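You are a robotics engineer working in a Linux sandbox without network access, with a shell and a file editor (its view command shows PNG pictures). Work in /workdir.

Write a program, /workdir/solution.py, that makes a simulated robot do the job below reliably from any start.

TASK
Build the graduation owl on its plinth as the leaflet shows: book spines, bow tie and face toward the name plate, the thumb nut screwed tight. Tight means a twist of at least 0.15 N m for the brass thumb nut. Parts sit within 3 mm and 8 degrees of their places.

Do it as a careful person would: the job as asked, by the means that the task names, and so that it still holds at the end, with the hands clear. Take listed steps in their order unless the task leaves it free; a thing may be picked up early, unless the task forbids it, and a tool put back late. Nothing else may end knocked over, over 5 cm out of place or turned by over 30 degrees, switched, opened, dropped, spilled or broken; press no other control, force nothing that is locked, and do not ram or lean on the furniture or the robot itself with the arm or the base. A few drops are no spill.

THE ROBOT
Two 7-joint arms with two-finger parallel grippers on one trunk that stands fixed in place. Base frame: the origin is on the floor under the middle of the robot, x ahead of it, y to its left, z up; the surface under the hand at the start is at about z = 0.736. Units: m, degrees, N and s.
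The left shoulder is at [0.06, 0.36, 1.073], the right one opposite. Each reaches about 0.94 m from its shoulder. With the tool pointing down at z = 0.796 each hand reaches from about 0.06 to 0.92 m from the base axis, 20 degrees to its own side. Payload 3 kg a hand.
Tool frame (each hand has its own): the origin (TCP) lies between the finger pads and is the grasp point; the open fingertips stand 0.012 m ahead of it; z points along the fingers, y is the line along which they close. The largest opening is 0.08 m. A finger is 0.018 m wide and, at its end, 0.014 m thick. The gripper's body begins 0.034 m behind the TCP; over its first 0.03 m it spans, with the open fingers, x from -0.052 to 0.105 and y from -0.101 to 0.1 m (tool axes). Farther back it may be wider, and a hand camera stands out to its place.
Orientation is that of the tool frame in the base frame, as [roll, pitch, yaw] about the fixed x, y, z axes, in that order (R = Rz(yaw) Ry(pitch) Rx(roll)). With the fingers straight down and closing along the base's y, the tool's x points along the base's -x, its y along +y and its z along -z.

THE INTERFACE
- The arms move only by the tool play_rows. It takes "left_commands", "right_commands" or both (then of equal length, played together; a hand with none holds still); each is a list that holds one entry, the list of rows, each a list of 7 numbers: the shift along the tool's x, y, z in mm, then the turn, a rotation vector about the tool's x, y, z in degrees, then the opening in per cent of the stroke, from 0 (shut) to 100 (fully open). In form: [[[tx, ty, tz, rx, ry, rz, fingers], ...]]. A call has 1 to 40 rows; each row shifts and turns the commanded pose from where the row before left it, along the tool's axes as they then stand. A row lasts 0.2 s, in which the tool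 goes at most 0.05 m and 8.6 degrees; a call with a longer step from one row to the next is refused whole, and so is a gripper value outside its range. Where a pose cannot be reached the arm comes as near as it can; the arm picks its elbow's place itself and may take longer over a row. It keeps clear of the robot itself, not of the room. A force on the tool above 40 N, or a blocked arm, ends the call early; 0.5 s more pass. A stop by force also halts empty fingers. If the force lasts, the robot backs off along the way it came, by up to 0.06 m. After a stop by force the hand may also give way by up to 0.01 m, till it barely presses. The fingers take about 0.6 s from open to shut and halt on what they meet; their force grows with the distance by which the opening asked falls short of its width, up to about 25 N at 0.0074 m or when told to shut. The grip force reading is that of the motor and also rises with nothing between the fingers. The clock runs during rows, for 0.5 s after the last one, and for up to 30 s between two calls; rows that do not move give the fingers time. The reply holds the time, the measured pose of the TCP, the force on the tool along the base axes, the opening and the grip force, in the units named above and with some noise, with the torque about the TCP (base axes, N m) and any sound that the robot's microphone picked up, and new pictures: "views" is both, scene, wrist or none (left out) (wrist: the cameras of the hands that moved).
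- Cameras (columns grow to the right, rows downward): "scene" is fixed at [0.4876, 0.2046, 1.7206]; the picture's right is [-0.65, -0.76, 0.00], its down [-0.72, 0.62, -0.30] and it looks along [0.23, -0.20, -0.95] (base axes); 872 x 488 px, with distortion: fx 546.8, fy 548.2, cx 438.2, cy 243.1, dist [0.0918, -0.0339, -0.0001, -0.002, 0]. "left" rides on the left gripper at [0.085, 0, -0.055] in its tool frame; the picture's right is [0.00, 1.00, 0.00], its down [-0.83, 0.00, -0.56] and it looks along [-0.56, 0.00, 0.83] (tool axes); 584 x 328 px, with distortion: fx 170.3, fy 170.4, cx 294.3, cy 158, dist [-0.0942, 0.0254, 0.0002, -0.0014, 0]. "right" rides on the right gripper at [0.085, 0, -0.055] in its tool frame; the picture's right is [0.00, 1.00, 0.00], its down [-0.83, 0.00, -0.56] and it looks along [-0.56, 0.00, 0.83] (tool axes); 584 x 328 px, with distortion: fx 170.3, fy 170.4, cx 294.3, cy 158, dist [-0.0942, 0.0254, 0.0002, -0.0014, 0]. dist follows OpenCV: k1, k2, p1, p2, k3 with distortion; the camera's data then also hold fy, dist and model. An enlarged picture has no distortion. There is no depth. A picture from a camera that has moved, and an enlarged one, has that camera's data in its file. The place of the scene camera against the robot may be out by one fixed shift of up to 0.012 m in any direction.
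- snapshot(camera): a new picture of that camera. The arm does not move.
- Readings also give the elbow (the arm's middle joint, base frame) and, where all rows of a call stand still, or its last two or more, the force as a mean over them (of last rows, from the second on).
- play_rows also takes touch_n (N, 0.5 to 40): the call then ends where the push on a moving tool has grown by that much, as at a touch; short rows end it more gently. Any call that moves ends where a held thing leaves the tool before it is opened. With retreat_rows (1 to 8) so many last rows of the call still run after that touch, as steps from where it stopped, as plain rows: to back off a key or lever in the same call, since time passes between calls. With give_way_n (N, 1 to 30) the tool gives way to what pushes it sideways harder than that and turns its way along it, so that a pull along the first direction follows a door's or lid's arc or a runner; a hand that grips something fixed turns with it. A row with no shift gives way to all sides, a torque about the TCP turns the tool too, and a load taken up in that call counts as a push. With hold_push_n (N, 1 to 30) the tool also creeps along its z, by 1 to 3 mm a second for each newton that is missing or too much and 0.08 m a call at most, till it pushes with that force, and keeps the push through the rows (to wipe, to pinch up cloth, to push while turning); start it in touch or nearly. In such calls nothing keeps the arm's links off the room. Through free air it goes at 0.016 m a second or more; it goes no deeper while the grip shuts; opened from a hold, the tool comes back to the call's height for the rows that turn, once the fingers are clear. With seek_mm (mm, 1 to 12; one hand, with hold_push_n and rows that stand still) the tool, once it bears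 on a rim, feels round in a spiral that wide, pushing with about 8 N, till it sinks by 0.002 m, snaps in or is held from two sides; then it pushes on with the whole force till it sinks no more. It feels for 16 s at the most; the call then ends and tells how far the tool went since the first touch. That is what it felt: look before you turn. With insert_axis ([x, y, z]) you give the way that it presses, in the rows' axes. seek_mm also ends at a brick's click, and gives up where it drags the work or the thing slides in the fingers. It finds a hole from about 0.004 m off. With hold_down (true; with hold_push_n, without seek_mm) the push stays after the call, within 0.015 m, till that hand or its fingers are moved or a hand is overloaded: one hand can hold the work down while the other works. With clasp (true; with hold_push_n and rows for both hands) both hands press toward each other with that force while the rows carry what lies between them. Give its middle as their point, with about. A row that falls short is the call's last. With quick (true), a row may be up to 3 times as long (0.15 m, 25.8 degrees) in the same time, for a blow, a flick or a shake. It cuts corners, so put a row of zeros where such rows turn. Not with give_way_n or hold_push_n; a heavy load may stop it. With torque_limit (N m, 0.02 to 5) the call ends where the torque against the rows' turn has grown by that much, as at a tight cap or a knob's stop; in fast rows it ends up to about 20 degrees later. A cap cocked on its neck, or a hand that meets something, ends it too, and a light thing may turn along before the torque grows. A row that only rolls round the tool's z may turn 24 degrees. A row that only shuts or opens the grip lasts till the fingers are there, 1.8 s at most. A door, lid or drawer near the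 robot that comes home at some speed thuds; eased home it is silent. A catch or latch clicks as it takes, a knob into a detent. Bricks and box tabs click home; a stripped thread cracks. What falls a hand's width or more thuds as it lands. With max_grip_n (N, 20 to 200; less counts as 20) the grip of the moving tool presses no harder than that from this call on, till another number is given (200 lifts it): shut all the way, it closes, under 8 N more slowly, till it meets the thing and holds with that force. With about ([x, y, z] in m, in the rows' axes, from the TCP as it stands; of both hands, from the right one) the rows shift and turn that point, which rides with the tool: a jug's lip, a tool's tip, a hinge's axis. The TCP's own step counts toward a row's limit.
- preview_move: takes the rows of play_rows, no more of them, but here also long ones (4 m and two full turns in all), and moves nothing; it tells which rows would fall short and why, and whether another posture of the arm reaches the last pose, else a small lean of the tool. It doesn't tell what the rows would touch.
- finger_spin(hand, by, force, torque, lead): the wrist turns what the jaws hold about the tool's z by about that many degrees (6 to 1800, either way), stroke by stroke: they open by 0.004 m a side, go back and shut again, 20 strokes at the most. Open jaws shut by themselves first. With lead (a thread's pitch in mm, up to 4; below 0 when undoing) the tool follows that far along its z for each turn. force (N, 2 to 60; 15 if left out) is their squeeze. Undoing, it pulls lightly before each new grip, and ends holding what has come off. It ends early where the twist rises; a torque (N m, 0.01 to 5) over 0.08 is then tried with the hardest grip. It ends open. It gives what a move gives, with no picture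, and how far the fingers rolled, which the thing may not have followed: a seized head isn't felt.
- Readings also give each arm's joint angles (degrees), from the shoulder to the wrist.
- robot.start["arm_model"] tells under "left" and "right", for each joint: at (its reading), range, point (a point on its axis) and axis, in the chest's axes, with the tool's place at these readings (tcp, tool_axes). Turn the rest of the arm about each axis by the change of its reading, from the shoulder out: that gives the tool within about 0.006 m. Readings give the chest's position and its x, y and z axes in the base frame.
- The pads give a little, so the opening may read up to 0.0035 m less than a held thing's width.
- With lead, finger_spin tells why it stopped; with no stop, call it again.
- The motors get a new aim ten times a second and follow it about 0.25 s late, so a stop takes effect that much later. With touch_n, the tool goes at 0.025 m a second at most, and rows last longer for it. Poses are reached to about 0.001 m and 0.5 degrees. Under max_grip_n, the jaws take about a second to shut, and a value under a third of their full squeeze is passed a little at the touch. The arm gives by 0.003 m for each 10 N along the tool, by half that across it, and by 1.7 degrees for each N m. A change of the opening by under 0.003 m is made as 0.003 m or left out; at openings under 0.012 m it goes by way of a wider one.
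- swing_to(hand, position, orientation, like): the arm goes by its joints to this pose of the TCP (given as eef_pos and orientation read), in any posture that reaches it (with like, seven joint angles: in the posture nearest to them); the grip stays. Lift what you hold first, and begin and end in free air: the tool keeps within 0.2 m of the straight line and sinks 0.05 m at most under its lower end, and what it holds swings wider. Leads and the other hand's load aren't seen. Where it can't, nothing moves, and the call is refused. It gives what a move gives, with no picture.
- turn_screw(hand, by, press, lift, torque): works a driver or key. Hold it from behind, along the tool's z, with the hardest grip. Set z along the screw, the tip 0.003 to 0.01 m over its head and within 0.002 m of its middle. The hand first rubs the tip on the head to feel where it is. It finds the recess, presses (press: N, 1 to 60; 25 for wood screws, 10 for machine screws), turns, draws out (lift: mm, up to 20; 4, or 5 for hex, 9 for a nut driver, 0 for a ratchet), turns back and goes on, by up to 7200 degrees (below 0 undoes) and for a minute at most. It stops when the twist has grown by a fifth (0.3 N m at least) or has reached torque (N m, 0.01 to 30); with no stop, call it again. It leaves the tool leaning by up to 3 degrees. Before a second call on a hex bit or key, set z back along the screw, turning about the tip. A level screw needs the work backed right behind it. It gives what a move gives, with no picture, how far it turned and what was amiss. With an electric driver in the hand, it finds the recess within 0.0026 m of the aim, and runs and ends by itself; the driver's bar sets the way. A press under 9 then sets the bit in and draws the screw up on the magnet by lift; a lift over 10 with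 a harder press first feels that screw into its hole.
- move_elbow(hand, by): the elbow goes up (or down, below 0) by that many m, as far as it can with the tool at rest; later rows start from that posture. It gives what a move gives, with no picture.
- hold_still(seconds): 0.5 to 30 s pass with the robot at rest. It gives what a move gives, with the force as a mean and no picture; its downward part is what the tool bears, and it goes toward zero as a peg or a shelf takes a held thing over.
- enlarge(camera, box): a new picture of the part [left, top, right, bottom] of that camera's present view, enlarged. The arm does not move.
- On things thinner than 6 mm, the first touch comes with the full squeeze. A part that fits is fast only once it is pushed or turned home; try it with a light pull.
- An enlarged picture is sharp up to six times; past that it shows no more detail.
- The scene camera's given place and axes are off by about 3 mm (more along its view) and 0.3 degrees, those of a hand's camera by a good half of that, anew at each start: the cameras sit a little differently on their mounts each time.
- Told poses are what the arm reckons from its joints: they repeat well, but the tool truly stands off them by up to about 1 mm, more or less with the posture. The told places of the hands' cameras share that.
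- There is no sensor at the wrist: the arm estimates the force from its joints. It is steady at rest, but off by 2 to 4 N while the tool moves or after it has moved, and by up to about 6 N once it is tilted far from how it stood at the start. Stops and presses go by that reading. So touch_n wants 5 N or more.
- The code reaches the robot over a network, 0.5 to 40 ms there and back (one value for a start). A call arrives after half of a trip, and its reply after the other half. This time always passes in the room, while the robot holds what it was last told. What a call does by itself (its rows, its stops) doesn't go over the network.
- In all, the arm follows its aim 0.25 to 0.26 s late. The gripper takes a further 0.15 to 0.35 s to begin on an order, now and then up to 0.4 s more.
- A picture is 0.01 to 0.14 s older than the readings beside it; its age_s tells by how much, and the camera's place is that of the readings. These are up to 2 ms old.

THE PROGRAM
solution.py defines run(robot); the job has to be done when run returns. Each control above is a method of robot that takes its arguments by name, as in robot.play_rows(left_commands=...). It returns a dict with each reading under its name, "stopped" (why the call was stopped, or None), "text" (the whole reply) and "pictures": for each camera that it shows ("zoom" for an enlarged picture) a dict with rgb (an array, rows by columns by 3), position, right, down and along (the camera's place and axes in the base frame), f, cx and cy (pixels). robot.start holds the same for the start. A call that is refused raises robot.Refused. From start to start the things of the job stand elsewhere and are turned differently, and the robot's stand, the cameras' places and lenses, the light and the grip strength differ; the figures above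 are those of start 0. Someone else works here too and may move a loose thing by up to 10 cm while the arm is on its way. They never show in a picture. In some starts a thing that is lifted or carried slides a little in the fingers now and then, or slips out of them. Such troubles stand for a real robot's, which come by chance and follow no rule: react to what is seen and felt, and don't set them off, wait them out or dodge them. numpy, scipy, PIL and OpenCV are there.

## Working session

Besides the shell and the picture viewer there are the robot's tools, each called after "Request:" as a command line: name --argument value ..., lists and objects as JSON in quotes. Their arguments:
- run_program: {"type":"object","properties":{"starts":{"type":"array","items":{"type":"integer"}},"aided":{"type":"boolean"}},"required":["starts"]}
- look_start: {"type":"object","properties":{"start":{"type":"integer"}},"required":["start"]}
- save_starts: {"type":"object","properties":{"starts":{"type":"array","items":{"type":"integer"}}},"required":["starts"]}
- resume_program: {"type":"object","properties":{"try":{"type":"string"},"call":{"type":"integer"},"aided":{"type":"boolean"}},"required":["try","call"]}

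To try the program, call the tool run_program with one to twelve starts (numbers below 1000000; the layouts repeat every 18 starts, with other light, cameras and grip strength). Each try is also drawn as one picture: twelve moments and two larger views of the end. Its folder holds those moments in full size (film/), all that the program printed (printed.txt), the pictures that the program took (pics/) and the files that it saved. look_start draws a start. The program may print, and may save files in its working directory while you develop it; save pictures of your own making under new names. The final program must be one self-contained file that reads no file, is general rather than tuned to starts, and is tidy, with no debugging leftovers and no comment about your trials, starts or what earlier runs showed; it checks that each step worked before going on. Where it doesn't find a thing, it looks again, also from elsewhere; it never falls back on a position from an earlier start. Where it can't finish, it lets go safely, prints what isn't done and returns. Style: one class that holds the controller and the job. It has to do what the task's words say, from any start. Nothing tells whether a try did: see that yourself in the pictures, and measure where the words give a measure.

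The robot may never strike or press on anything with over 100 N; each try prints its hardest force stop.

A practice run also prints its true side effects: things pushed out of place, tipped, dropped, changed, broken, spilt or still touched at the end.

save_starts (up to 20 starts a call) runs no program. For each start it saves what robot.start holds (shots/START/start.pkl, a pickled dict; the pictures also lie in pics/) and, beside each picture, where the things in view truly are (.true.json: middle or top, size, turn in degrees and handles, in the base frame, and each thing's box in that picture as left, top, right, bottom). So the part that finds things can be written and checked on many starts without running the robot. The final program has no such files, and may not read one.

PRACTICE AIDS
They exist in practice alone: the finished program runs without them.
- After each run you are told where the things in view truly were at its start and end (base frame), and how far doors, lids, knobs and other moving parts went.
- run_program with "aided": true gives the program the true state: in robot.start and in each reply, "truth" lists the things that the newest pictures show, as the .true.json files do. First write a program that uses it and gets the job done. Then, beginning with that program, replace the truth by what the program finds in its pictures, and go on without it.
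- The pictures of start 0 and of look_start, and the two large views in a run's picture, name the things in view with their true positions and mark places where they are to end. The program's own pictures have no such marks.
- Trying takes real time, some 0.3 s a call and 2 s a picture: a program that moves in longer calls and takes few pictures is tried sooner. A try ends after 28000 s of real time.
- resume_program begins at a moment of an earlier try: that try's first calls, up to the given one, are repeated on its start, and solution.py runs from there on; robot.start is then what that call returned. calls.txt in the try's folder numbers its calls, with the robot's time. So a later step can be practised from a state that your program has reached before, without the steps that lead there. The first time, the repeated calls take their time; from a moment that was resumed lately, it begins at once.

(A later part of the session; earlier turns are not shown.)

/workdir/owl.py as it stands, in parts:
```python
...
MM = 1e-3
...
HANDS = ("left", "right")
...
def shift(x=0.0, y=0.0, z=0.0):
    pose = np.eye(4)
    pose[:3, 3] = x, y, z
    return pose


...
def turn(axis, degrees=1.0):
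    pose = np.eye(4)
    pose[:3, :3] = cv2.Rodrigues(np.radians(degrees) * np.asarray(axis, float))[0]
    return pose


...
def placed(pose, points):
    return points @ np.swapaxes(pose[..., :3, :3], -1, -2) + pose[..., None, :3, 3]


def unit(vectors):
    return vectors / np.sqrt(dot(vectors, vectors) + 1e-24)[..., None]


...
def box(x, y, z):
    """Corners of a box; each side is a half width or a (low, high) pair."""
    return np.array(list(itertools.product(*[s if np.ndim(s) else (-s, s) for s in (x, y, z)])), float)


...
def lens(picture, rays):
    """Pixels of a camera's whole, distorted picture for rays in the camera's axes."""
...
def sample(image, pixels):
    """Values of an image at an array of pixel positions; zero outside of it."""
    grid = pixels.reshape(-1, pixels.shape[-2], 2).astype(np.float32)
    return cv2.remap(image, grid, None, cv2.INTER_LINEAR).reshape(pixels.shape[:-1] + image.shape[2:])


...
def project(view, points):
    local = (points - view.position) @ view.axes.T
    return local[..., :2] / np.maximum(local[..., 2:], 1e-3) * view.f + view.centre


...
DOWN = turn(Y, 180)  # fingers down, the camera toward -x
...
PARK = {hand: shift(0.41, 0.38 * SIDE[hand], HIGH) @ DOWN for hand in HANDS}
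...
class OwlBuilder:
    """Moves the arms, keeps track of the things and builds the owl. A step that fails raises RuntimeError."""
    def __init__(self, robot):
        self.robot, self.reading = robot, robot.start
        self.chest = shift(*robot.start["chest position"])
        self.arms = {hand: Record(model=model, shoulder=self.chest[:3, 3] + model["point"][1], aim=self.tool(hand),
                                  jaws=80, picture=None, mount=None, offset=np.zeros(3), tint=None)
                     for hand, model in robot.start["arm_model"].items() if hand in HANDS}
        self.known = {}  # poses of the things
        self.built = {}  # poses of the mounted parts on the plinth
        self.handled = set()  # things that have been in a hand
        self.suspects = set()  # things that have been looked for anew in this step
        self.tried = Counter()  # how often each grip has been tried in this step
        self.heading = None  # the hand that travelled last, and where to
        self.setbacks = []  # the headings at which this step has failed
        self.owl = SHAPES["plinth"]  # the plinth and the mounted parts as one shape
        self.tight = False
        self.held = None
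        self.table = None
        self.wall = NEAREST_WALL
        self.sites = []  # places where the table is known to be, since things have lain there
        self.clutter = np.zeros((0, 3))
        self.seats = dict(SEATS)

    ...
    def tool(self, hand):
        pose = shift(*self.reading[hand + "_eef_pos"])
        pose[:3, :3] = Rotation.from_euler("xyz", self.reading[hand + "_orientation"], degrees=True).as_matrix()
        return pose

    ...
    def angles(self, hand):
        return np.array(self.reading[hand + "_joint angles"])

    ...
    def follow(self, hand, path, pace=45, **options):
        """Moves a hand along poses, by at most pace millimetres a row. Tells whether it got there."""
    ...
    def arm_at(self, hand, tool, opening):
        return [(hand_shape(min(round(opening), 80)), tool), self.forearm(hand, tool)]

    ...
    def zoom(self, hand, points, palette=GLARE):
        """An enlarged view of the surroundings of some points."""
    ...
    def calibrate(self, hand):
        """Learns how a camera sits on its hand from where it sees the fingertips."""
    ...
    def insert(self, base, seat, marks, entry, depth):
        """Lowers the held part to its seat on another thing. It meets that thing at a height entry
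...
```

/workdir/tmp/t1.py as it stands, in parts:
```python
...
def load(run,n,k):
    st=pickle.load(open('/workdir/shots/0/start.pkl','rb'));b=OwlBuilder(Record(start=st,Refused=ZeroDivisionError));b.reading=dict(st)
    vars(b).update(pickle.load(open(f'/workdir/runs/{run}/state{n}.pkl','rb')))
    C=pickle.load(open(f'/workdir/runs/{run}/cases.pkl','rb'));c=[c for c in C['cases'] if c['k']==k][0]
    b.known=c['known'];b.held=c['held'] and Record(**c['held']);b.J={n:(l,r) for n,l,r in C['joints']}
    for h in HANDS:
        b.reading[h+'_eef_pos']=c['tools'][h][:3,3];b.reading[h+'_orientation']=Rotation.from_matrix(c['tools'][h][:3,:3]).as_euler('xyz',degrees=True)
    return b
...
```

```bash
cd /workdir/tmp && export OMP_NUM_THREADS=1; cat > t5.py <<'E'
from t1 import *
import glob,json
st=pickle.load(open('/workdir/shots/0/start.pkl','rb'));print({h:st['arm_model'][h]['range'][6] for h in HANDS})
# pictures from one hand that show the other, parked, hand
ims=[]
for h,o in(('right','left'),('left','right')):
    T=PARK[o];c=placed(T,np.array([[0,0,-.13]]))[0];L=[]
    for f in glob.glob(f'/workdir/runs/07[67]_start60*/pics/*_{h}.json'):
        if int(f.split('/')[-1].split('_')[0])<70: continue
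        j=json.load(open(f));d=c-j['position'];L.append((unit(d)@j['along']-norm(d),f))
    for s,f in sorted(L)[-2:]:
        j=json.load(open(f));im=cv2.imread(f[:-4]+'png');R=np.array([j['right'],j['down'],j['along']])
        px=lambda P:lens(j,(placed(T,np.array(P)*1e-3)-j['position'])@R.T)
        m=px([[0,0,-110]])[0];k=3;im=cv2.resize(cv2.getRectSubPix(im,(120,120),tuple(m)),None,fx=k,fy=k,interpolation=cv2.INTER_CUBIC)
        for lab,p in(('-y',(0,-90,-131)),('+y',(0,90,-131)),('+x',(90,0,-131)),('-x',(-90,0,-131))):
            q=tuple(np.int32((px([p])[0]-m+60)*k).tolist());cv2.circle(im,q,2,(0,0,255),-1);cv2.putText(im,lab,q,0,.45,(0,255,0),1)
        cv2.putText(im,o,(5,15),0,.5,(0,255,255),1);ims.append(im)
cv2.imwrite('m2.png',np.hstack(ims))
E
python3 t5.py
```

```text
{'left': [-209.0, 119.0], 'right': [-209.0, 119.0]}
```

View /workdir/tmp/m2.png

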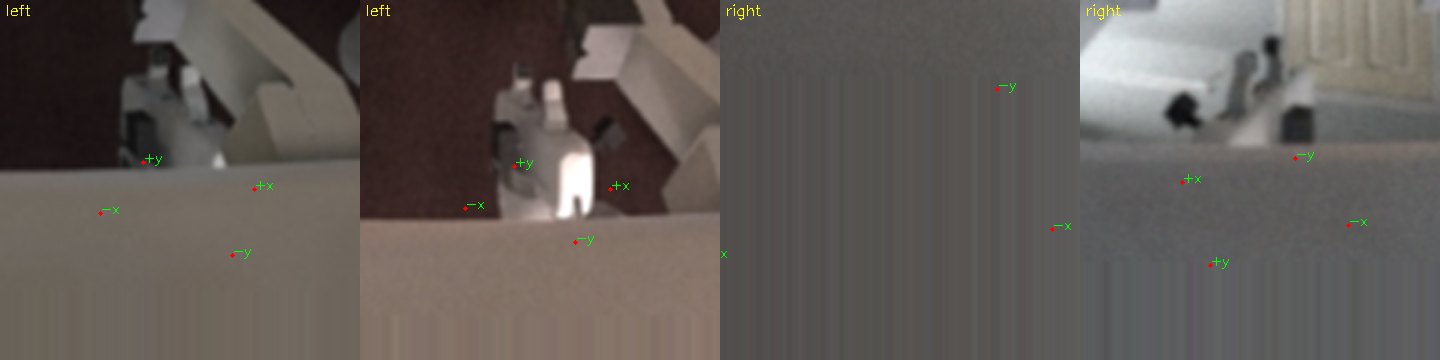

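```bash
cd /workdir && cp owl.py tmp/final_077.py && cat > solution.py <<'E'
import sys
sys.path.insert(0,'/workdir')
from owl import *
def run(robot):
    s=OwlBuilder(robot);s.calibrate('right');ims=[]
    s.follow('right',[shift(.55,-.2,1.16)@turn(Z,90)@DOWN@turn(Y,-62)])
    for yaw in(0,45,90,135):
        s.follow('left',[shift(.55,.24,1.0)@turn(Z,yaw)@DOWN]);T=s.tool('left')
        v=s.zoom('right',placed(T,box(100,100,(-260,-20))*MM));im=np.uint8(np.clip(v.rgb/np.percentile(v.rgb,99)*255,0,255))[...,::-1].copy()
        im=cv2.resize(im,None,fx=2,fy=2,interpolation=cv2.INTER_CUBIC)
        for f,p in s.arm_at('left',T,80):
            for q in f.solids: cv2.polylines(im,[cv2.convexHull(np.int32(2*project(v,placed(p,q.corners))))],True,(0,200,0),1)
        q=tuple(np.int32(2*project(v,placed(T,np.array([[-12,69,-154]])*MM))[0]).tolist());cv2.circle(im,q,4,(0,0,255),-1)
        ims.append(cv2.resize(im[:640,264:904],(420,420),interpolation=cv2.INTER_AREA));print(yaw,s.angles('left'))
    cv2.imwrite('wrist.png',np.hstack(ims))
E
```

```text
(no output)
```

Request:
run_program --starts '[0]' --aided true

```text
start 0: the program ran to its end; ended at 17 s after 13 calls; force stops 0; side effects: none; picture: runs/078_start0/film.png
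truly, at the start (base frame, m): owl plinth middle [0.615, 0.029, 0.834], turned -21.0 degrees; red wooden book middle [0.643, 0.234, 0.744], turned -7.0 degrees; green wooden book middle [0.613, 0.331, 0.744], turned 68.0 degrees; blue wooden book middle [0.787, 0.116, 0.744], turned 156.0 degrees; owl body middle [0.742, 0.219, 0.762], turned 13.0 degrees; owl wing middle [0.828, -0.253, 0.759], turned 24.0 degrees; owl wing middle [0.802, -0.186, 0.759], turned -113.0 degrees; bow tie collar middle [0.608, -0.247, 0.742], turned -14.0 degrees; owl head middle [0.806, -0.014, 0.756], turned -18.0 degrees; mortarboard middle [0.838, -0.152, 0.744], turned -77.0 degrees; gold tassel middle [0.654, -0.133, 0.772], turned -113.0 degrees; brass thumb nut middle [0.727, 0.01, 0.743], turned -4.0 degrees; crayon box middle [0.571, -0.331, 0.749], turned -97.0 degrees; wing stand middle [0.622, -0.118, 0.765], turned -113.0 degrees; raisin box middle [0.564, -0.426, 0.749], turned -94.0 degrees; sticker box middle [0.557, -0.521, 0.749], turned -91.0 degrees
truly, at the end (base frame, m): owl plinth middle [0.615, 0.029, 0.834], turned -21.0 degrees; red wooden book middle [0.643, 0.234, 0.744], turned -7.0 degrees; green wooden book middle [0.613, 0.331, 0.744], turned 68.0 degrees; blue wooden book middle [0.787, 0.116, 0.744], turned 156.0 degrees; owl body middle [0.742, 0.219, 0.762], turned 13.0 degrees; owl wing middle [0.828, -0.253, 0.759], turned 24.0 degrees; owl wing middle [0.802, -0.186, 0.759], turned -113.0 degrees; bow tie collar middle [0.608, -0.247, 0.742], turned -14.0 degrees; owl head middle [0.806, -0.014, 0.756], turned -18.0 degrees; mortarboard middle [0.838, -0.152, 0.744], turned -77.0 degrees; gold tassel middle [0.654, -0.133, 0.772], turned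 -113.0 degrees; brass thumb nut middle [0.727, 0.01, 0.743], turned -4.0 degrees; wing stand middle [0.622, -0.118, 0.765], turned -113.0 degrees; crayon box middle [0.571, -0.331, 0.749], turned -97.0 degrees
0 [ 1.190e+01 -2.400e+00  1.900e+00  1.325e+02  1.000e-01  4.980e+01
  1.370e+01]
45 [ 10.9  -2.3   2.9 132.6   0.   49.7  58.9]
90 [  9.9  -2.2   3.9 132.4   0.   49.9 103.6]
135 [-78.8 -50.   82.7 128.5  53.6  71.  111.3]
```

```bash
cd /workdir && cp tmp/final_077.py solution.py && cp runs/078_start0/wrist.png tmp/m2.png
```

```text
(no output)
```

View /workdir/tmp/m2.png

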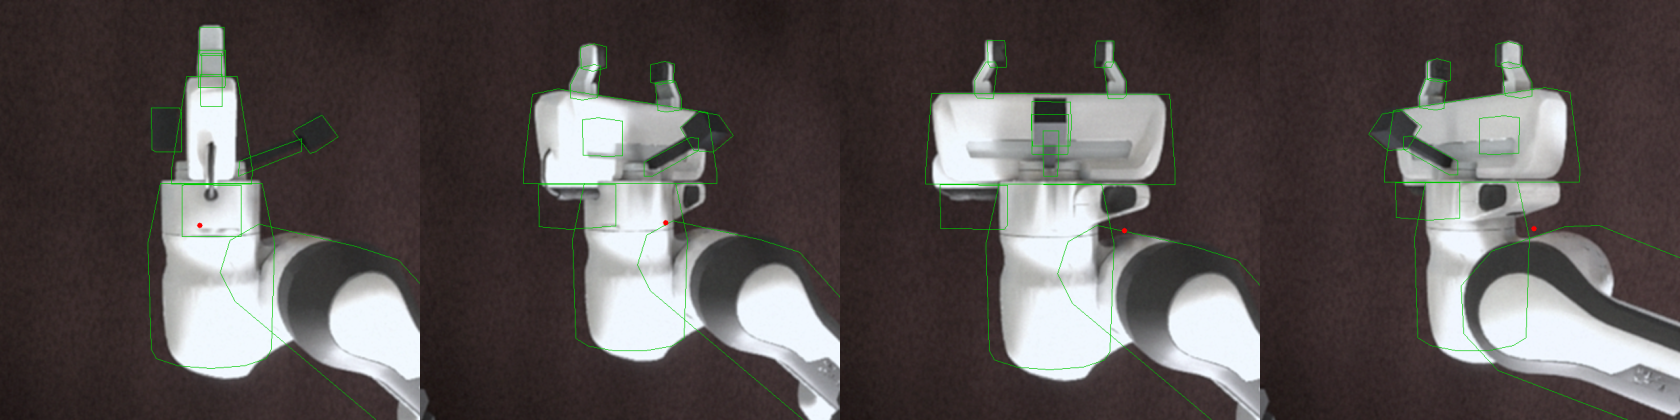

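```bash
cd /workdir; md5sum solution.py owl.py tmp/final_077.py; wc -l solution.py src/*; cat build.sh; grep -n "def hand_shape" -A45 src/a_geom.py; nproc
```

```text
2cd93d5c0b3989de00325d4cf66a5f52  solution.py
2cd93d5c0b3989de00325d4cf66a5f52  owl.py
2cd93d5c0b3989de00325d4cf66a5f52  tmp/final_077.py
  2280 solution.py
   348 src/a_geom.py
    80 src/b_view.py
   181 src/c_see.py
   217 src/d_find.py
   314 src/e_plan.py
  1140 src/f_job.py
  4560 total
cd /workdir && cat src/[a-z]_*.py > owl.py
240:def hand_shape(opening):
241-    """The gripper with its camera in the tool's axes, for an opening in millimetres."""
242-    y = opening / 2
243-    pad = box(9.5, (y, y + 14.5), (-6.5, 12))
244-    finger = np.vstack([box(10.5, (y + 8, y + 16), (-6, -6)), box(10.5, (y + 12, y + 26), (-34, -22))])
245-    pieces = [piece * (1, side, 1) for piece in (pad, finger) for side in (1, -1)] + [
246-        np.vstack([box(18, 102, (-34, -34)), box(29, 106, (-111, -100))]), box((-52, -28), 17, (-82, -46)),
247-        [(x, s, -z) for x, z in ((75, 63), (96, 51.5), (111, 70), (91, 83)) for s in (-14, 14)],
248-        np.vstack([box((25, 25), 6, (-104, -91)), box((80, 80), 6, (-82, -71))]),
249-        lathe([(46, -111), (58, -165), (56, -265)], 12), box(22, (-95, -40), (-150, -112))]
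250-    return shape(*[solid("any", piece, 0) for piece in pieces])
251-
252-
253-@lru_cache(None)
254-def fingers_shape(opening):
255-    """As much of the gripper as its own camera sees."""
256-    return shape(*hand_shape(opening).solids[:5])
257-
258-
259-def pad_shape(opening):
260-    """The faces of the two fingertips that the hand's camera sees, by which it is calibrated."""
261-    y = opening / 2
262-    form = shape(*[solid(paint, box((0, 9.8), (y + a, y + b), (-6.4, 9.1)) * (1, side, 1), 0.5)
263-                   for side in (1, -1) for paint, a, b in (("pad", 0, 9.3), ("steel", 9.3, 14.2))])
264-    x, across, z = form.rim[:, 0].T / MM
265-    form.rim = form.rim[(x > 9.7) & (abs(across) > y + 2) & (z > -5)]
266-    return form
267-
268-
269-def matter(form):
270-    """The solids of a shape that are no holes, the largest first."""
271-    return sorted((piece for piece in form.solids if piece.paint < PAINT["hole"]), key=lambda piece: -piece.volume)
272-
273-
274-def centre_of(form):
275-    return np.average([piece.corners.mean(0) for piece in matter(form)], 0, [piece.volume for piece in matter(form)])
276-
277-
278-def toppled(form, ups):
279-    """Which way is up, in a shape's axes, once it has fallen over from each of some attitudes."""
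280-    corners = form.corners - centre_of(form)
281-    for _ in range(200):
282-        foot = corners[(ups @ corners.T).argmin(1)]
283-        ups = unit(ups + 0.03 * unit(foot - ups * dot(foot, ups)[:, None]))
284-    return ups
285-
2
```

```bash
cd /workdir; sed -n 1,420p src/f_job.py
```

```text
# ---------------------------------------------------------------- the job

STATIONS = [[(0.55, 0.33), (0.68, 0.2), (0.55, -0.28), (0.68, -0.08), (0.55, 0.02)],
            [(0.72, -0.24), (0.52, -0.12), (0.73, 0.07), (0.52, 0.16), (0.72, 0.34), (0.58, 0.48)]]
POST_MARKS = [box(6, 6, (176, POST)) * MM, box(55, 42, (0, 14)) * MM]  # what to zoom in on
SLOT_MARKS = [box(22, 12, (52.5, 53)) * MM]
HOOK_MARKS = [box(24, (-42, -18), (58.5, 59)) * MM]
STILL = [0.0] * 6
TOUCH = 9  # N
SQUEEZE = 3.5  # mm by which the fingers are sent into a thing that they carry
SNUG, TWIST = 0.05, 0.2  # N m: the nut has come down; it is tight, with a margin
PITCH, FLAT = 1, 45  # mm a turn of the thread; degrees from one flat of the nut to the next
KNOT, KNOB = at(46.5, 0, 3), at(z=22.5)  # the tassel's knot, and the grip on the nut over its ring
PRESSES = 5, 8, 12  # mm by which the hand is sent too low, to press with about 12, 18 and 25 N
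LOOK_AHEAD = {"red book": 4, "wing": 2, "second wing": 1, "collar": 5, "tassel": 2}  # parts to place the plinth for
UNCHECKED = 1.5  # the cost that a grip at a place is taken to have until it has been worked out
AWKWARD = 48  # the cost of a plan above which things are rearranged first


class OwlBuilder:
    """Moves the arms, keeps track of the things and builds the owl. A step that fails raises RuntimeError."""

    def __init__(self, robot):
        self.robot, self.reading = robot, robot.start
        self.chest = shift(*robot.start["chest position"])
        self.arms = {hand: Record(model=model, shoulder=self.chest[:3, 3] + model["point"][1], aim=self.tool(hand),
                                  jaws=80, picture=None, mount=None, offset=np.zeros(3), tint=None)
                     for hand, model in robot.start["arm_model"].items() if hand in HANDS}
        self.known = {}  # poses of the things
        self.built = {}  # poses of the mounted parts on the plinth
        self.handled = set()  # things that have been in a hand
        self.suspects = set()  # things that have been looked for anew in this step
        self.tried = Counter()  # how often each grip has been tried in this step
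        self.heading = None  # the hand that travelled last, and where to
        self.setbacks = []  # the headings at which this step has failed
        self.owl = SHAPES["plinth"]  # the plinth and the mounted parts as one shape
        self.tight = False
        self.held = None
        self.table = None
        self.wall = NEAREST_WALL
        self.sites = []  # places where the table is known to be, since things have lain there
        self.clutter = np.zeros((0, 3))
        self.seats = dict(SEATS)

    # ------------------------------------------------------------ moving

    def tool(self, hand):
        pose = shift(*self.reading[hand + "_eef_pos"])
        pose[:3, :3] = Rotation.from_euler("xyz", self.reading[hand + "_orientation"], degrees=True).as_matrix()
        return pose

    def opening(self, hand):
        return self.reading[hand + "_opening"] / MM

    def angles(self, hand):
        return np.array(self.reading[hand + "_joint angles"])

    def effort(self, hand, tools):
        """The strain on an arm at tool poses; those that have led to trouble cost more."""
        failures = sum(near(tools, pose, 0.2, 25) for other, pose in self.setbacks if other == hand)
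        return strain(hand, self.arms[hand].shoulder, tools, self.wall) + failures ** 2

    def exposure(self, points):
        """How far points lie out from the midst of the things, toward the table's edges."""
        low, high = np.min(self.sites, 0) + 0.06, np.max(self.sites, 0) - 0.06
        return norm(points[..., :2] - np.clip(points[..., :2], low, high), axis=-1)

    def play(self, hand, rows, **options):
        """Plays rows of shifts and turns, with the opening that the fingers are meant to have."""
        rows = [[float(value) for value in (*row, self.arms[hand].jaws / 0.8)] for row in rows]
        for first in range(0, len(rows), 40):
            self.reading = self.robot.play_rows(**{hand + "_commands": [rows[first:first + 40]]}, **options)
            if self.reading["stopped"]:
                break

    def follow(self, hand, path, pace=45, **options):
        """Moves a hand along poses, by at most pace millimetres a row. Tells whether it got there."""
        arm = self.arms[hand]
        poses = [blend(arm.aim, self.tool(hand), 0.5) if len(path) else arm.aim]
        for goal in path:
            start, (way, angle) = poses[-1], gap(poses[-1], goal)
            count = int(max(way / (pace * MM), angle / 8.4)) + 1
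            poses += [blend(start, goal, (k + 1) / count) for k in range(count)]
        steps = [inv(a) @ b for a, b in zip(poses, poses[1:])]
        self.play(hand, [[*step[:3, 3] / MM, *rotvec(step)] for step in steps] + [STILL] * 2, **options)
        arrived = not self.reading["stopped"] and near(self.tool(hand), poses[-1], 4 * MM, 3)
        arm.aim = poses[-1] if arrived else self.tool(hand)
        if self.held:
            self.note(self.held.name, self.tool(self.held.hand) @ self.held.pose)
            if "left the tool" in str(self.reading["stopped"]) or self.opening(self.held.hand) < 0.5 * self.held.width:
                name, self.held = self.held.name, None
                self.forget(name)
                raise RuntimeError(f"the {name} has slipped out of the hand")
            if len(path) and hand == self.held.hand and self.opening(hand) < arm.jaws + SQUEEZE - 1:
                self.squeeze(hand)
        return arrived

    def reach(self, hand, path, **options):
        if not self.follow(hand, path, **options):
            raise RuntimeError(f"the {hand} hand did not get there ({self.reading['stopped'] or 'out of reach'})")

    def set_jaws(self, hand, opening):
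        self.arms[hand].jaws = min(opening, 80)
        for _ in range(3):
            before = self.opening(hand)
            self.follow(hand, [])
            if min(abs(self.opening(hand) - other) for other in (before, self.arms[hand].jaws)) < 1.5:
                return

    def squeeze(self, hand):
        """Shuts the fingers on a thing, then eases them so that they cannot shoot it away."""
        self.set_jaws(hand, 0)
        if self.opening(hand) > 16:
            self.set_jaws(hand, self.opening(hand) - SQUEEZE)

    def forearm(self, hand, tool):
        """The forearm for a tool pose: as the arm stands if the hand is right over that, else with the elbow up."""
        arm, way = self.arms[hand], (tool - self.tool(hand))[:3, 3]
        if not near(shift(z=-way[2]) @ tool, self.tool(hand), 0.02, 8):
            return FOREARM, forearm_pose(arm.shoulder, tool)
        _, points, axes = kinematics(arm.model, self.angles(hand))
        pose, along = shift(*points[4] + way), axes[4] * np.sign(axes[4] @ (points[4] - points[3]))
        pose[:3, :3] = np.transpose([cross(axes[5], along), axes[5], along])
        return FOREARM, self.chest @ pose

    def arm_at(self, hand, tool, opening):
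        return [(hand_shape(min(round(opening), 80)), tool), self.forearm(hand, tool)]

    def headroom(self, hand, tools, margin=12 * MM):
        """For each tool pose, the lowest height over it at which the arm and its load are clear."""
        if not self.table:
            return np.full(len(tools), HIGH)
        cloud = self.cloud(self.held and self.held.name)
        carried = [(hand_shape(min(round(max(self.opening(hand), self.arms[hand].jaws)), 80)), np.eye(4))]
        carried += [(SHAPES[self.held.name], self.held.pose)] if self.held else []
        return np.array([tool[2, 3] + max(
            0, rise_needed([self.forearm(hand, tool)], cloud, self.table.z, SWAY),
            rise_needed([(form, tool @ pose) for form, pose in carried], cloud, self.table.z, margin))
            for tool in tools])

    def forearm_rise(self, hand, tool, margin):
        """How far over a pose the tool has to stay for the forearm to be clear by a margin."""
        if not self.table:
            return 0
        cloud = self.cloud(self.held and self.held.name)
        return max(0, rise_needed([self.forearm(hand, tool)], cloud, self.table.z, margin))

    def toil(self, hand, way):
        """What it costs an arm to follow tool poses from its present posture."""
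        miss, spare, elbows = rehearse(self.arms[hand].model, self.angles(hand), inv(self.chest) @ way)
        joints = np.array([placed(self.chest, elbows), way[:, :3, 3], way[:, :3, 3] - 0.207 * way[:, :3, 2]])
        crowded = crowding(hand, joints, self.wall).max(0)
        if crowded.max() > max(1.2, crowded[0] + 0.1):
            return np.inf
        return len(way) / 15 + miss.max() / (3 * MM) + max(0, 10 - spare.min()) / 4

    def best_way(self, hand, goal):
        """The easiest of a few ways from where a hand is to a pose, and its cost. A plinth had better stay upright."""
        options, frames = [], [np.eye(4)]
        if self.held and (self.held.hand, self.held.name) == (hand, "plinth"):
            frames.insert(0, turn(rotvec(self.held.pose @ DOWN)))
        for rank, frame in enumerate(frames):
            for way in swings(self.tool(hand) @ frame, goal @ frame):
                way, bowed = way @ frame.T, way @ frame.T
                bowed[:, :2, 3] += (np.sin(np.linspace(0, np.pi, len(way)))[:, None] ** 2
                                    * ((0.65, 0.2 * SIDE[hand]) - way[len(way) // 2, :2, 3]))
                options += [(self.toil(hand, path[::2]) + 3 * rank + extra, path)
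                            for path, extra in ((way, 0), (bowed, 1 + 40 / len(way)))]
                if options[0][0] < 2.5:
                    return options[0]
        return min(options, key=lambda option: option[0])

    def travel(self, hand, goal):
        """Takes a hand to a pose over all that is in the way; the other hand makes room."""
        if goal is not PARK[hand]:
            self.park(OTHER[hand])
        self.heading = hand, goal
        cost, way = self.best_way(hand, goal)
        if cost > 10:
            self.unwind(hand)
            cost, way = self.best_way(hand, goal)
        if cost > 30:
            raise RuntimeError(f"the {hand} hand has no free way")
        floor = ndimage.maximum_filter1d(self.headroom(hand, way), 5)
        way[:, 2, 3] = np.minimum(np.maximum.accumulate(floor), np.maximum.accumulate(floor[::-1])[::-1])
        pace = 20 if self.held or way[:, 1, 3].max() > self.wall - 0.16 else 40
        doubt = self.forearm_rise(hand, goal, SWAY)
        self.reach(hand, [way[0], *way[::2], way[-1], shift(z=doubt) @ goal], pace=pace)
        self.raise_elbow(hand)
        if doubt:
            if self.forearm_rise(hand, goal, 0):
                raise RuntimeError(f"the {hand} forearm has no room")
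            self.reach(hand, [goal], pace=15)

    def unwind(self, hand):
        """Lifts a hand and swings its arm back into the posture that it started in."""
        arm, home = self.arms[hand], shift(0.64, 0.22 * SIDE[hand], HIGH + 0.03) @ DOWN
        self.follow(hand, [shift(z=(home - self.tool(hand))[2, 3]) @ self.tool(hand)])
        for angles in way_home(arm.model, self.angles(hand), inv(self.chest) @ home):
            tool = self.chest @ kinematics(arm.model, angles)[0]
            with suppress(self.robot.Refused):
                self.reading = self.robot.swing_to(
                    hand=hand, position=tool[:3, 3].tolist(), like=angles.tolist(),
                    orientation=Rotation.from_matrix(tool[:3, :3]).as_euler("xyz", degrees=True).tolist())
            arm.aim = self.tool(hand)
            if arm.aim[2, 3] < HIGH - 0.04:
                return

    def raise_elbow(self, hand):
        """Brings an elbow that has swung far to a side back up, while the wrist is well bent."""
        angles = self.angles(hand)
        points = kinematics(self.arms[hand].model, angles)[1]
        line, elbow = points[4] - points[1], points[3] - points[1]
        if unit(cross(line, elbow)) @ unit(cross(line, Z)) < 0.9 and angles[5] > 35:
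            with suppress(self.robot.Refused):
                self.reading = self.robot.move_elbow(hand=hand, by=0.25)
            self.follow(hand, [self.arms[hand].aim])

    def park(self, hand):
        if not near(self.tool(hand), PARK[hand], 0.02, 10):
            self.travel(hand, PARK[hand])

    # ------------------------------------------------------------ looking

    def things(self, *but):
        return [(SHAPES[name], pose) for name, pose in self.known.items() if name not in but]

    def single_out(self, name):
        """The shape of a loose thing, and all the other things; the plinth takes its parts along."""
        return (self.owl, self.things(name, *self.built)) if name == "plinth" else (SHAPES.get(name), self.things(name))

    def cloud(self, but):
        """The tops of all that is on the table but for one loose thing."""
        return np.vstack([summit(self.single_out(but)[1]), self.clutter])

    def view(self, hand, picture, palette=PALETTE):
        arm, tool = self.arms[hand], self.tool(hand)
        screens = [(fingers_shape(round(self.opening(hand))), tool)]
        return make_view(picture, tool[:3, :3] @ arm.offset, screens, arm.tint, palette)

    def overview(self, hand, sharp=True):
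        """All that a hand's camera sees."""
        tiles = [self.robot.enlarge(camera=hand, box=[x, y, x + 220, y + 124])["pictures"]["zoom"]
                 for y in (0, 112) for x in (0, 182, 364) if sharp]
        return self.view(hand, panorama(self.robot.snapshot(camera=hand)["pictures"][hand], tiles))

    def pixels(self, hand, tool, points):
        """Where points lie in the whole picture of a hand's camera, for a pose of its tool."""
        arm = self.arms[hand]
        rays = placed(inv(tool @ shift(*arm.offset) @ arm.mount), points)
        rays[:, 2] = np.maximum(rays[:, 2], 0.4 * norm(rays, axis=1))
        return lens(arm.picture, rays)

    def zoom(self, hand, points, palette=GLARE):
        """An enlarged view of the surroundings of some points."""
        size = np.array(self.arms[hand].picture["rgb"].shape[1::-1])
        pixels = np.clip(self.pixels(hand, self.tool(hand), points), 0, size)
        extent = size * np.clip(((np.ptp(pixels, axis=0) * 1.1 + 16) / size).max(), 0.17, 1)
        corner = np.clip((pixels.min(0) + pixels.max(0) - extent) / 2, 0, size - extent)
        frame = [int(value) for value in (*corner, *(corner + extent))]
        picture = self.robot.enlarge(camera=hand, box=frame)["pictures"]["zoom"]
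        return self.view(hand, dict(picture, rgb=unclipped(picture["rgb"])), palette)

    def close_up(self, hand, name, palette=GLARE):
        return self.zoom(hand, placed(self.known[name], SHAPES[name].corners), palette)

    def calibrate(self, hand):
        """Learns how a camera sits on its hand from where it sees the fingertips."""
        arm = self.arms[hand]
        self.set_jaws(hand, 24)
        arm.picture, tool = self.robot.snapshot(camera=hand)["pictures"][hand], self.tool(hand)
        camera = np.eye(4)
        camera[:3] = np.transpose([arm.picture[key] for key in ("right", "down", "along", "position")])
        arm.mount, arm.tint = inv(tool) @ camera, make_view(panorama(arm.picture)).tint
        pads = pad_shape(self.opening(hand))
        view = self.zoom(hand, placed(tool, pads.corners))
        view.screens = []
        seen, share = max((fit(pads, tool @ at(0, y, z), [view], (3, 3, 3, 0.01, 0.01, 0.01), reach=3 * MM)
                           for y in (-2, 0, 2) for z in (-2, 0, 2)), key=lambda pair: pair[1])
        if share > 0.2:
            arm.offset = -(inv(tool) @ seen)[:3, 3]
        self.set_jaws(hand, 80)

    def note(self, name, pose):
        """Keeps a measured pose; the plinth and the mounted parts go together."""
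        if name in self.built:
            self.note("plinth", shift(*(pose - self.known[name])[:3, 3]) @ self.known["plinth"])
            self.built[name] = inv(self.known["plinth"]) @ pose
        elif name == "plinth":
            self.known.update({part: pose @ seat for part, seat in self.built.items()})
        self.known[name] = pose

    def forget(self, name):
        for lost in [name, *(self.built if name == "plinth" else ())]:
            self.known.pop(lost, None)

    def note_resting(self, name, pose):
        """Keeps a pose measured from close by. An untouched book corrects the height of the table and of all on it."""
        rise = pose[2, 3] - self.table.z
        if "book" in name and name not in self.handled and abs(rise) < 12 * MM:
            for other, place in list(self.known.items()):
                if abs(placed(place, SHAPES[other].corners)[:, 2].min() - self.table.z) < 0.1 * MM:
                    self.note(other, shift(z=rise) @ place)
            self.table.z += rise
        self.note(name, settle(name, pose, self.table.z))

    def survey(self, *wanted):
        """Looks over the table till the wanted things are found, from more places if need be."""
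        views = []
        for stations in STATIONS:
            for x, y in stations:
                hand = "left" if y > 0.05 else "right"
                if np.isfinite(self.effort(hand, shift(x, y, HIGH) @ DOWN)):
                    self.arms[hand].jaws = 80
                    self.travel(hand, shift(x, y, HIGH) @ DOWN)
                    if self.arms[hand].picture is None:
                        self.calibrate(hand)
                    views.append(self.overview(hand))
            height, rough = (self.table.z, False) if self.table else (table_height(views), True)
            if height is None:
                continue
            self.table = map_table(views, height)
            doubtful = self.identify(views)
            self.note_room(doubtful)
            for name in [name for name in self.known if "book" in name and rough][:1] + doubtful:
                self.examine(name)
            if all(name in self.known for name in ("plinth", *wanted)):
                return
        if "plinth" not in self.known:
            raise RuntimeError("the plinth is not to be seen")

    def identify(self, views):
        """Finds the things in views of the table. Gives those that want a closer look."""
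        doubtful = self.discover([name for name in SEATS if name in self.handled], views)  # they may hide others
        for name in set(self.known) - {"leaflet", *self.built, *doubtful}:
            (form, others), pose = self.single_out(name), self.known[name]
            closest = best_views(views, pose[:3, 3])
            if name in self.suspects or norm(closest[0].position - pose[:3, 3]) < 0.48:
                quality, seen = grade(form, pose, closest, others, (3, 3, 0.01, 0.01, 0.01, 5))
                if quality < FOUND:
                    self.forget(name)
                elif not near(seen, pose, 4 * MM, 4):
                    self.note(name, seen)
        return doubtful + self.discover(SHAPES, views)

    def discover(self, names, views):
        """Looks for those of some things whose places are not known. Gives the finds that want a closer look."""
        doubtful = []
        for name in names:
            if name not in self.known and name not in self.built:
                quality, pose = self.find(name, views)
                if quality > FAINT:
                    form, others = self.single_out(name)
                    pose, lead = facing(name, form, pose, views, others) if name in LOOK_ALIKE else (pose, np.inf)
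                    self.note(name, settle(name, pose, self.table.z))
                    fallen = name in self.handled and name in SEATS
                    doubtful += [name] * bool(name != "leaflet" and (quality < 0.95 or lead < 200 or fallen))
        return doubtful

    def find(self, name, views):
        """The best candidate for a thing and its grade; the likelier places and attitudes come first."""
        if name == "leaflet":
            return find_leaflet(views, self.table)
        (form, others), found, guesses = self.single_out(name), [], []
        enough = SURE if name in self.handled else FOUND + 0.05
        if name == "tassel" and "stand" in self.known:
            guesses += [self.known["stand"] @ PEG @ turn(Z, yaw) for yaw in range(0, 360, 10)]
        if name in self.handled and name in SEATS and "plinth" in self.known:
            step = 10 if name == "tassel" else 360 if "wing" in name else 90
            guesses += [self.places(name)[0] @ turn(Z, yaw) @ at(z=4 * (name == "nut"))
                        for yaw in range(0, SYMMETRY.get(name, 360), step)]
        if guesses:
            found.append(locate(name, guesses, best_views(views, guesses[-1][:3, 3], 5), others, 3 * MM))
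        for rests, handicap in ((RESTS[name][:1], 0), (RESTS[name][1:], 0.1)):
            if rests and best_of(found)[0] < enough:
                quality, pose = search(name, form, views, self.table, self.known, rests)
                found.append((quality - handicap, pose))
        if name in SEATS and best_of(found)[0] < enough:
            quality, pose = hunt(name, views, self.table, others)
            found.append((quality - 0.15, pose))
        return best_of(found)

    def note_room(self, doubtful):
        """Takes what covers the table and is none of the known things for a low obstacle, higher
        in its middle, and the room for free to a little beyond the things that are sure."""
        unknown = self.table.covered & (widen(relief(self.things()), 15 * MM) == 0)
        unknown = ndimage.binary_dilation(ndimage.binary_opening(unknown, np.ones((9, 9))))
        inward = ndimage.distance_transform_edt(unknown) * CELL / MM
        heights = np.where(inward > np.where(self.table.bulky, 102, 30), 50, 32)
        self.clutter = np.dstack([GRID, self.table.z + heights * MM])[unknown][::3]
        for form, pose in self.things("leaflet", *doubtful):
            if pose[2, 3] < self.table.z + 0.05:
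                self.wall = max(self.wall, placed(pose, form.corners)[:, 1].max() + 0.23)
                self.sites.append(pose[:2, 3])

    def hidden(self, hand, tool, points, *but):
        """The share of some points that a hand's camera would not see from a pose of its tool."""
        arm = self.arms[hand]
        things = [(fingers_shape(round(self.opening(hand))), tool), *self.things(*but, self.held and self.held.name)]
        if self.held:
            things.append((SHAPES[self.held.name], tool @ self.held.pose))
        eye, pixels = (tool @ arm.mount)[:3, 3], self.pixels(hand, tool, points)
        outside = ((pixels < 10) | (pixels > np.array(arm.picture["rgb"].shape[1::-1]) - 10)).any(1)
        return (outside | (cast(things, eye, points - eye)[0] < 0.99)).mean()

    def look_at(self, name, bearing):
        """A close view of a thing, as nearly as can be from a bearing in its own axes or the opposite one."""
        form, pose = SHAPES[name], self.known[name]
        points, middle = placed(pose, form.corners), placed(pose, form.middle[None])[0]
        wanted, options = (level(pose) @ turn(Z, bearing))[:3, 1], []
        for hand, arm in self.arms.items():
            back = shift(*-placed(arm.mount, np.array([(0, -0.2, 1)]) * (0.12 + 1.3 * form.radius))[0])
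            tools = np.array([shift(*middle) @ turn(Z, yaw) @ DOWN @ turn(Y, -22) @ back for yaw in range(0, 360, 15)])
            tools = tools[np.isfinite(self.effort(hand, tools))]
            for tool, height in zip(tools, self.headroom(hand, tools, 20 * MM)):
                rise = height - tool[2, 3]
                tool = shift(z=rise) @ tool
                options.append((self.effort(hand, tool) + 4 * abs(tool[:3, 1] @ wanted) + 30 * rise
```

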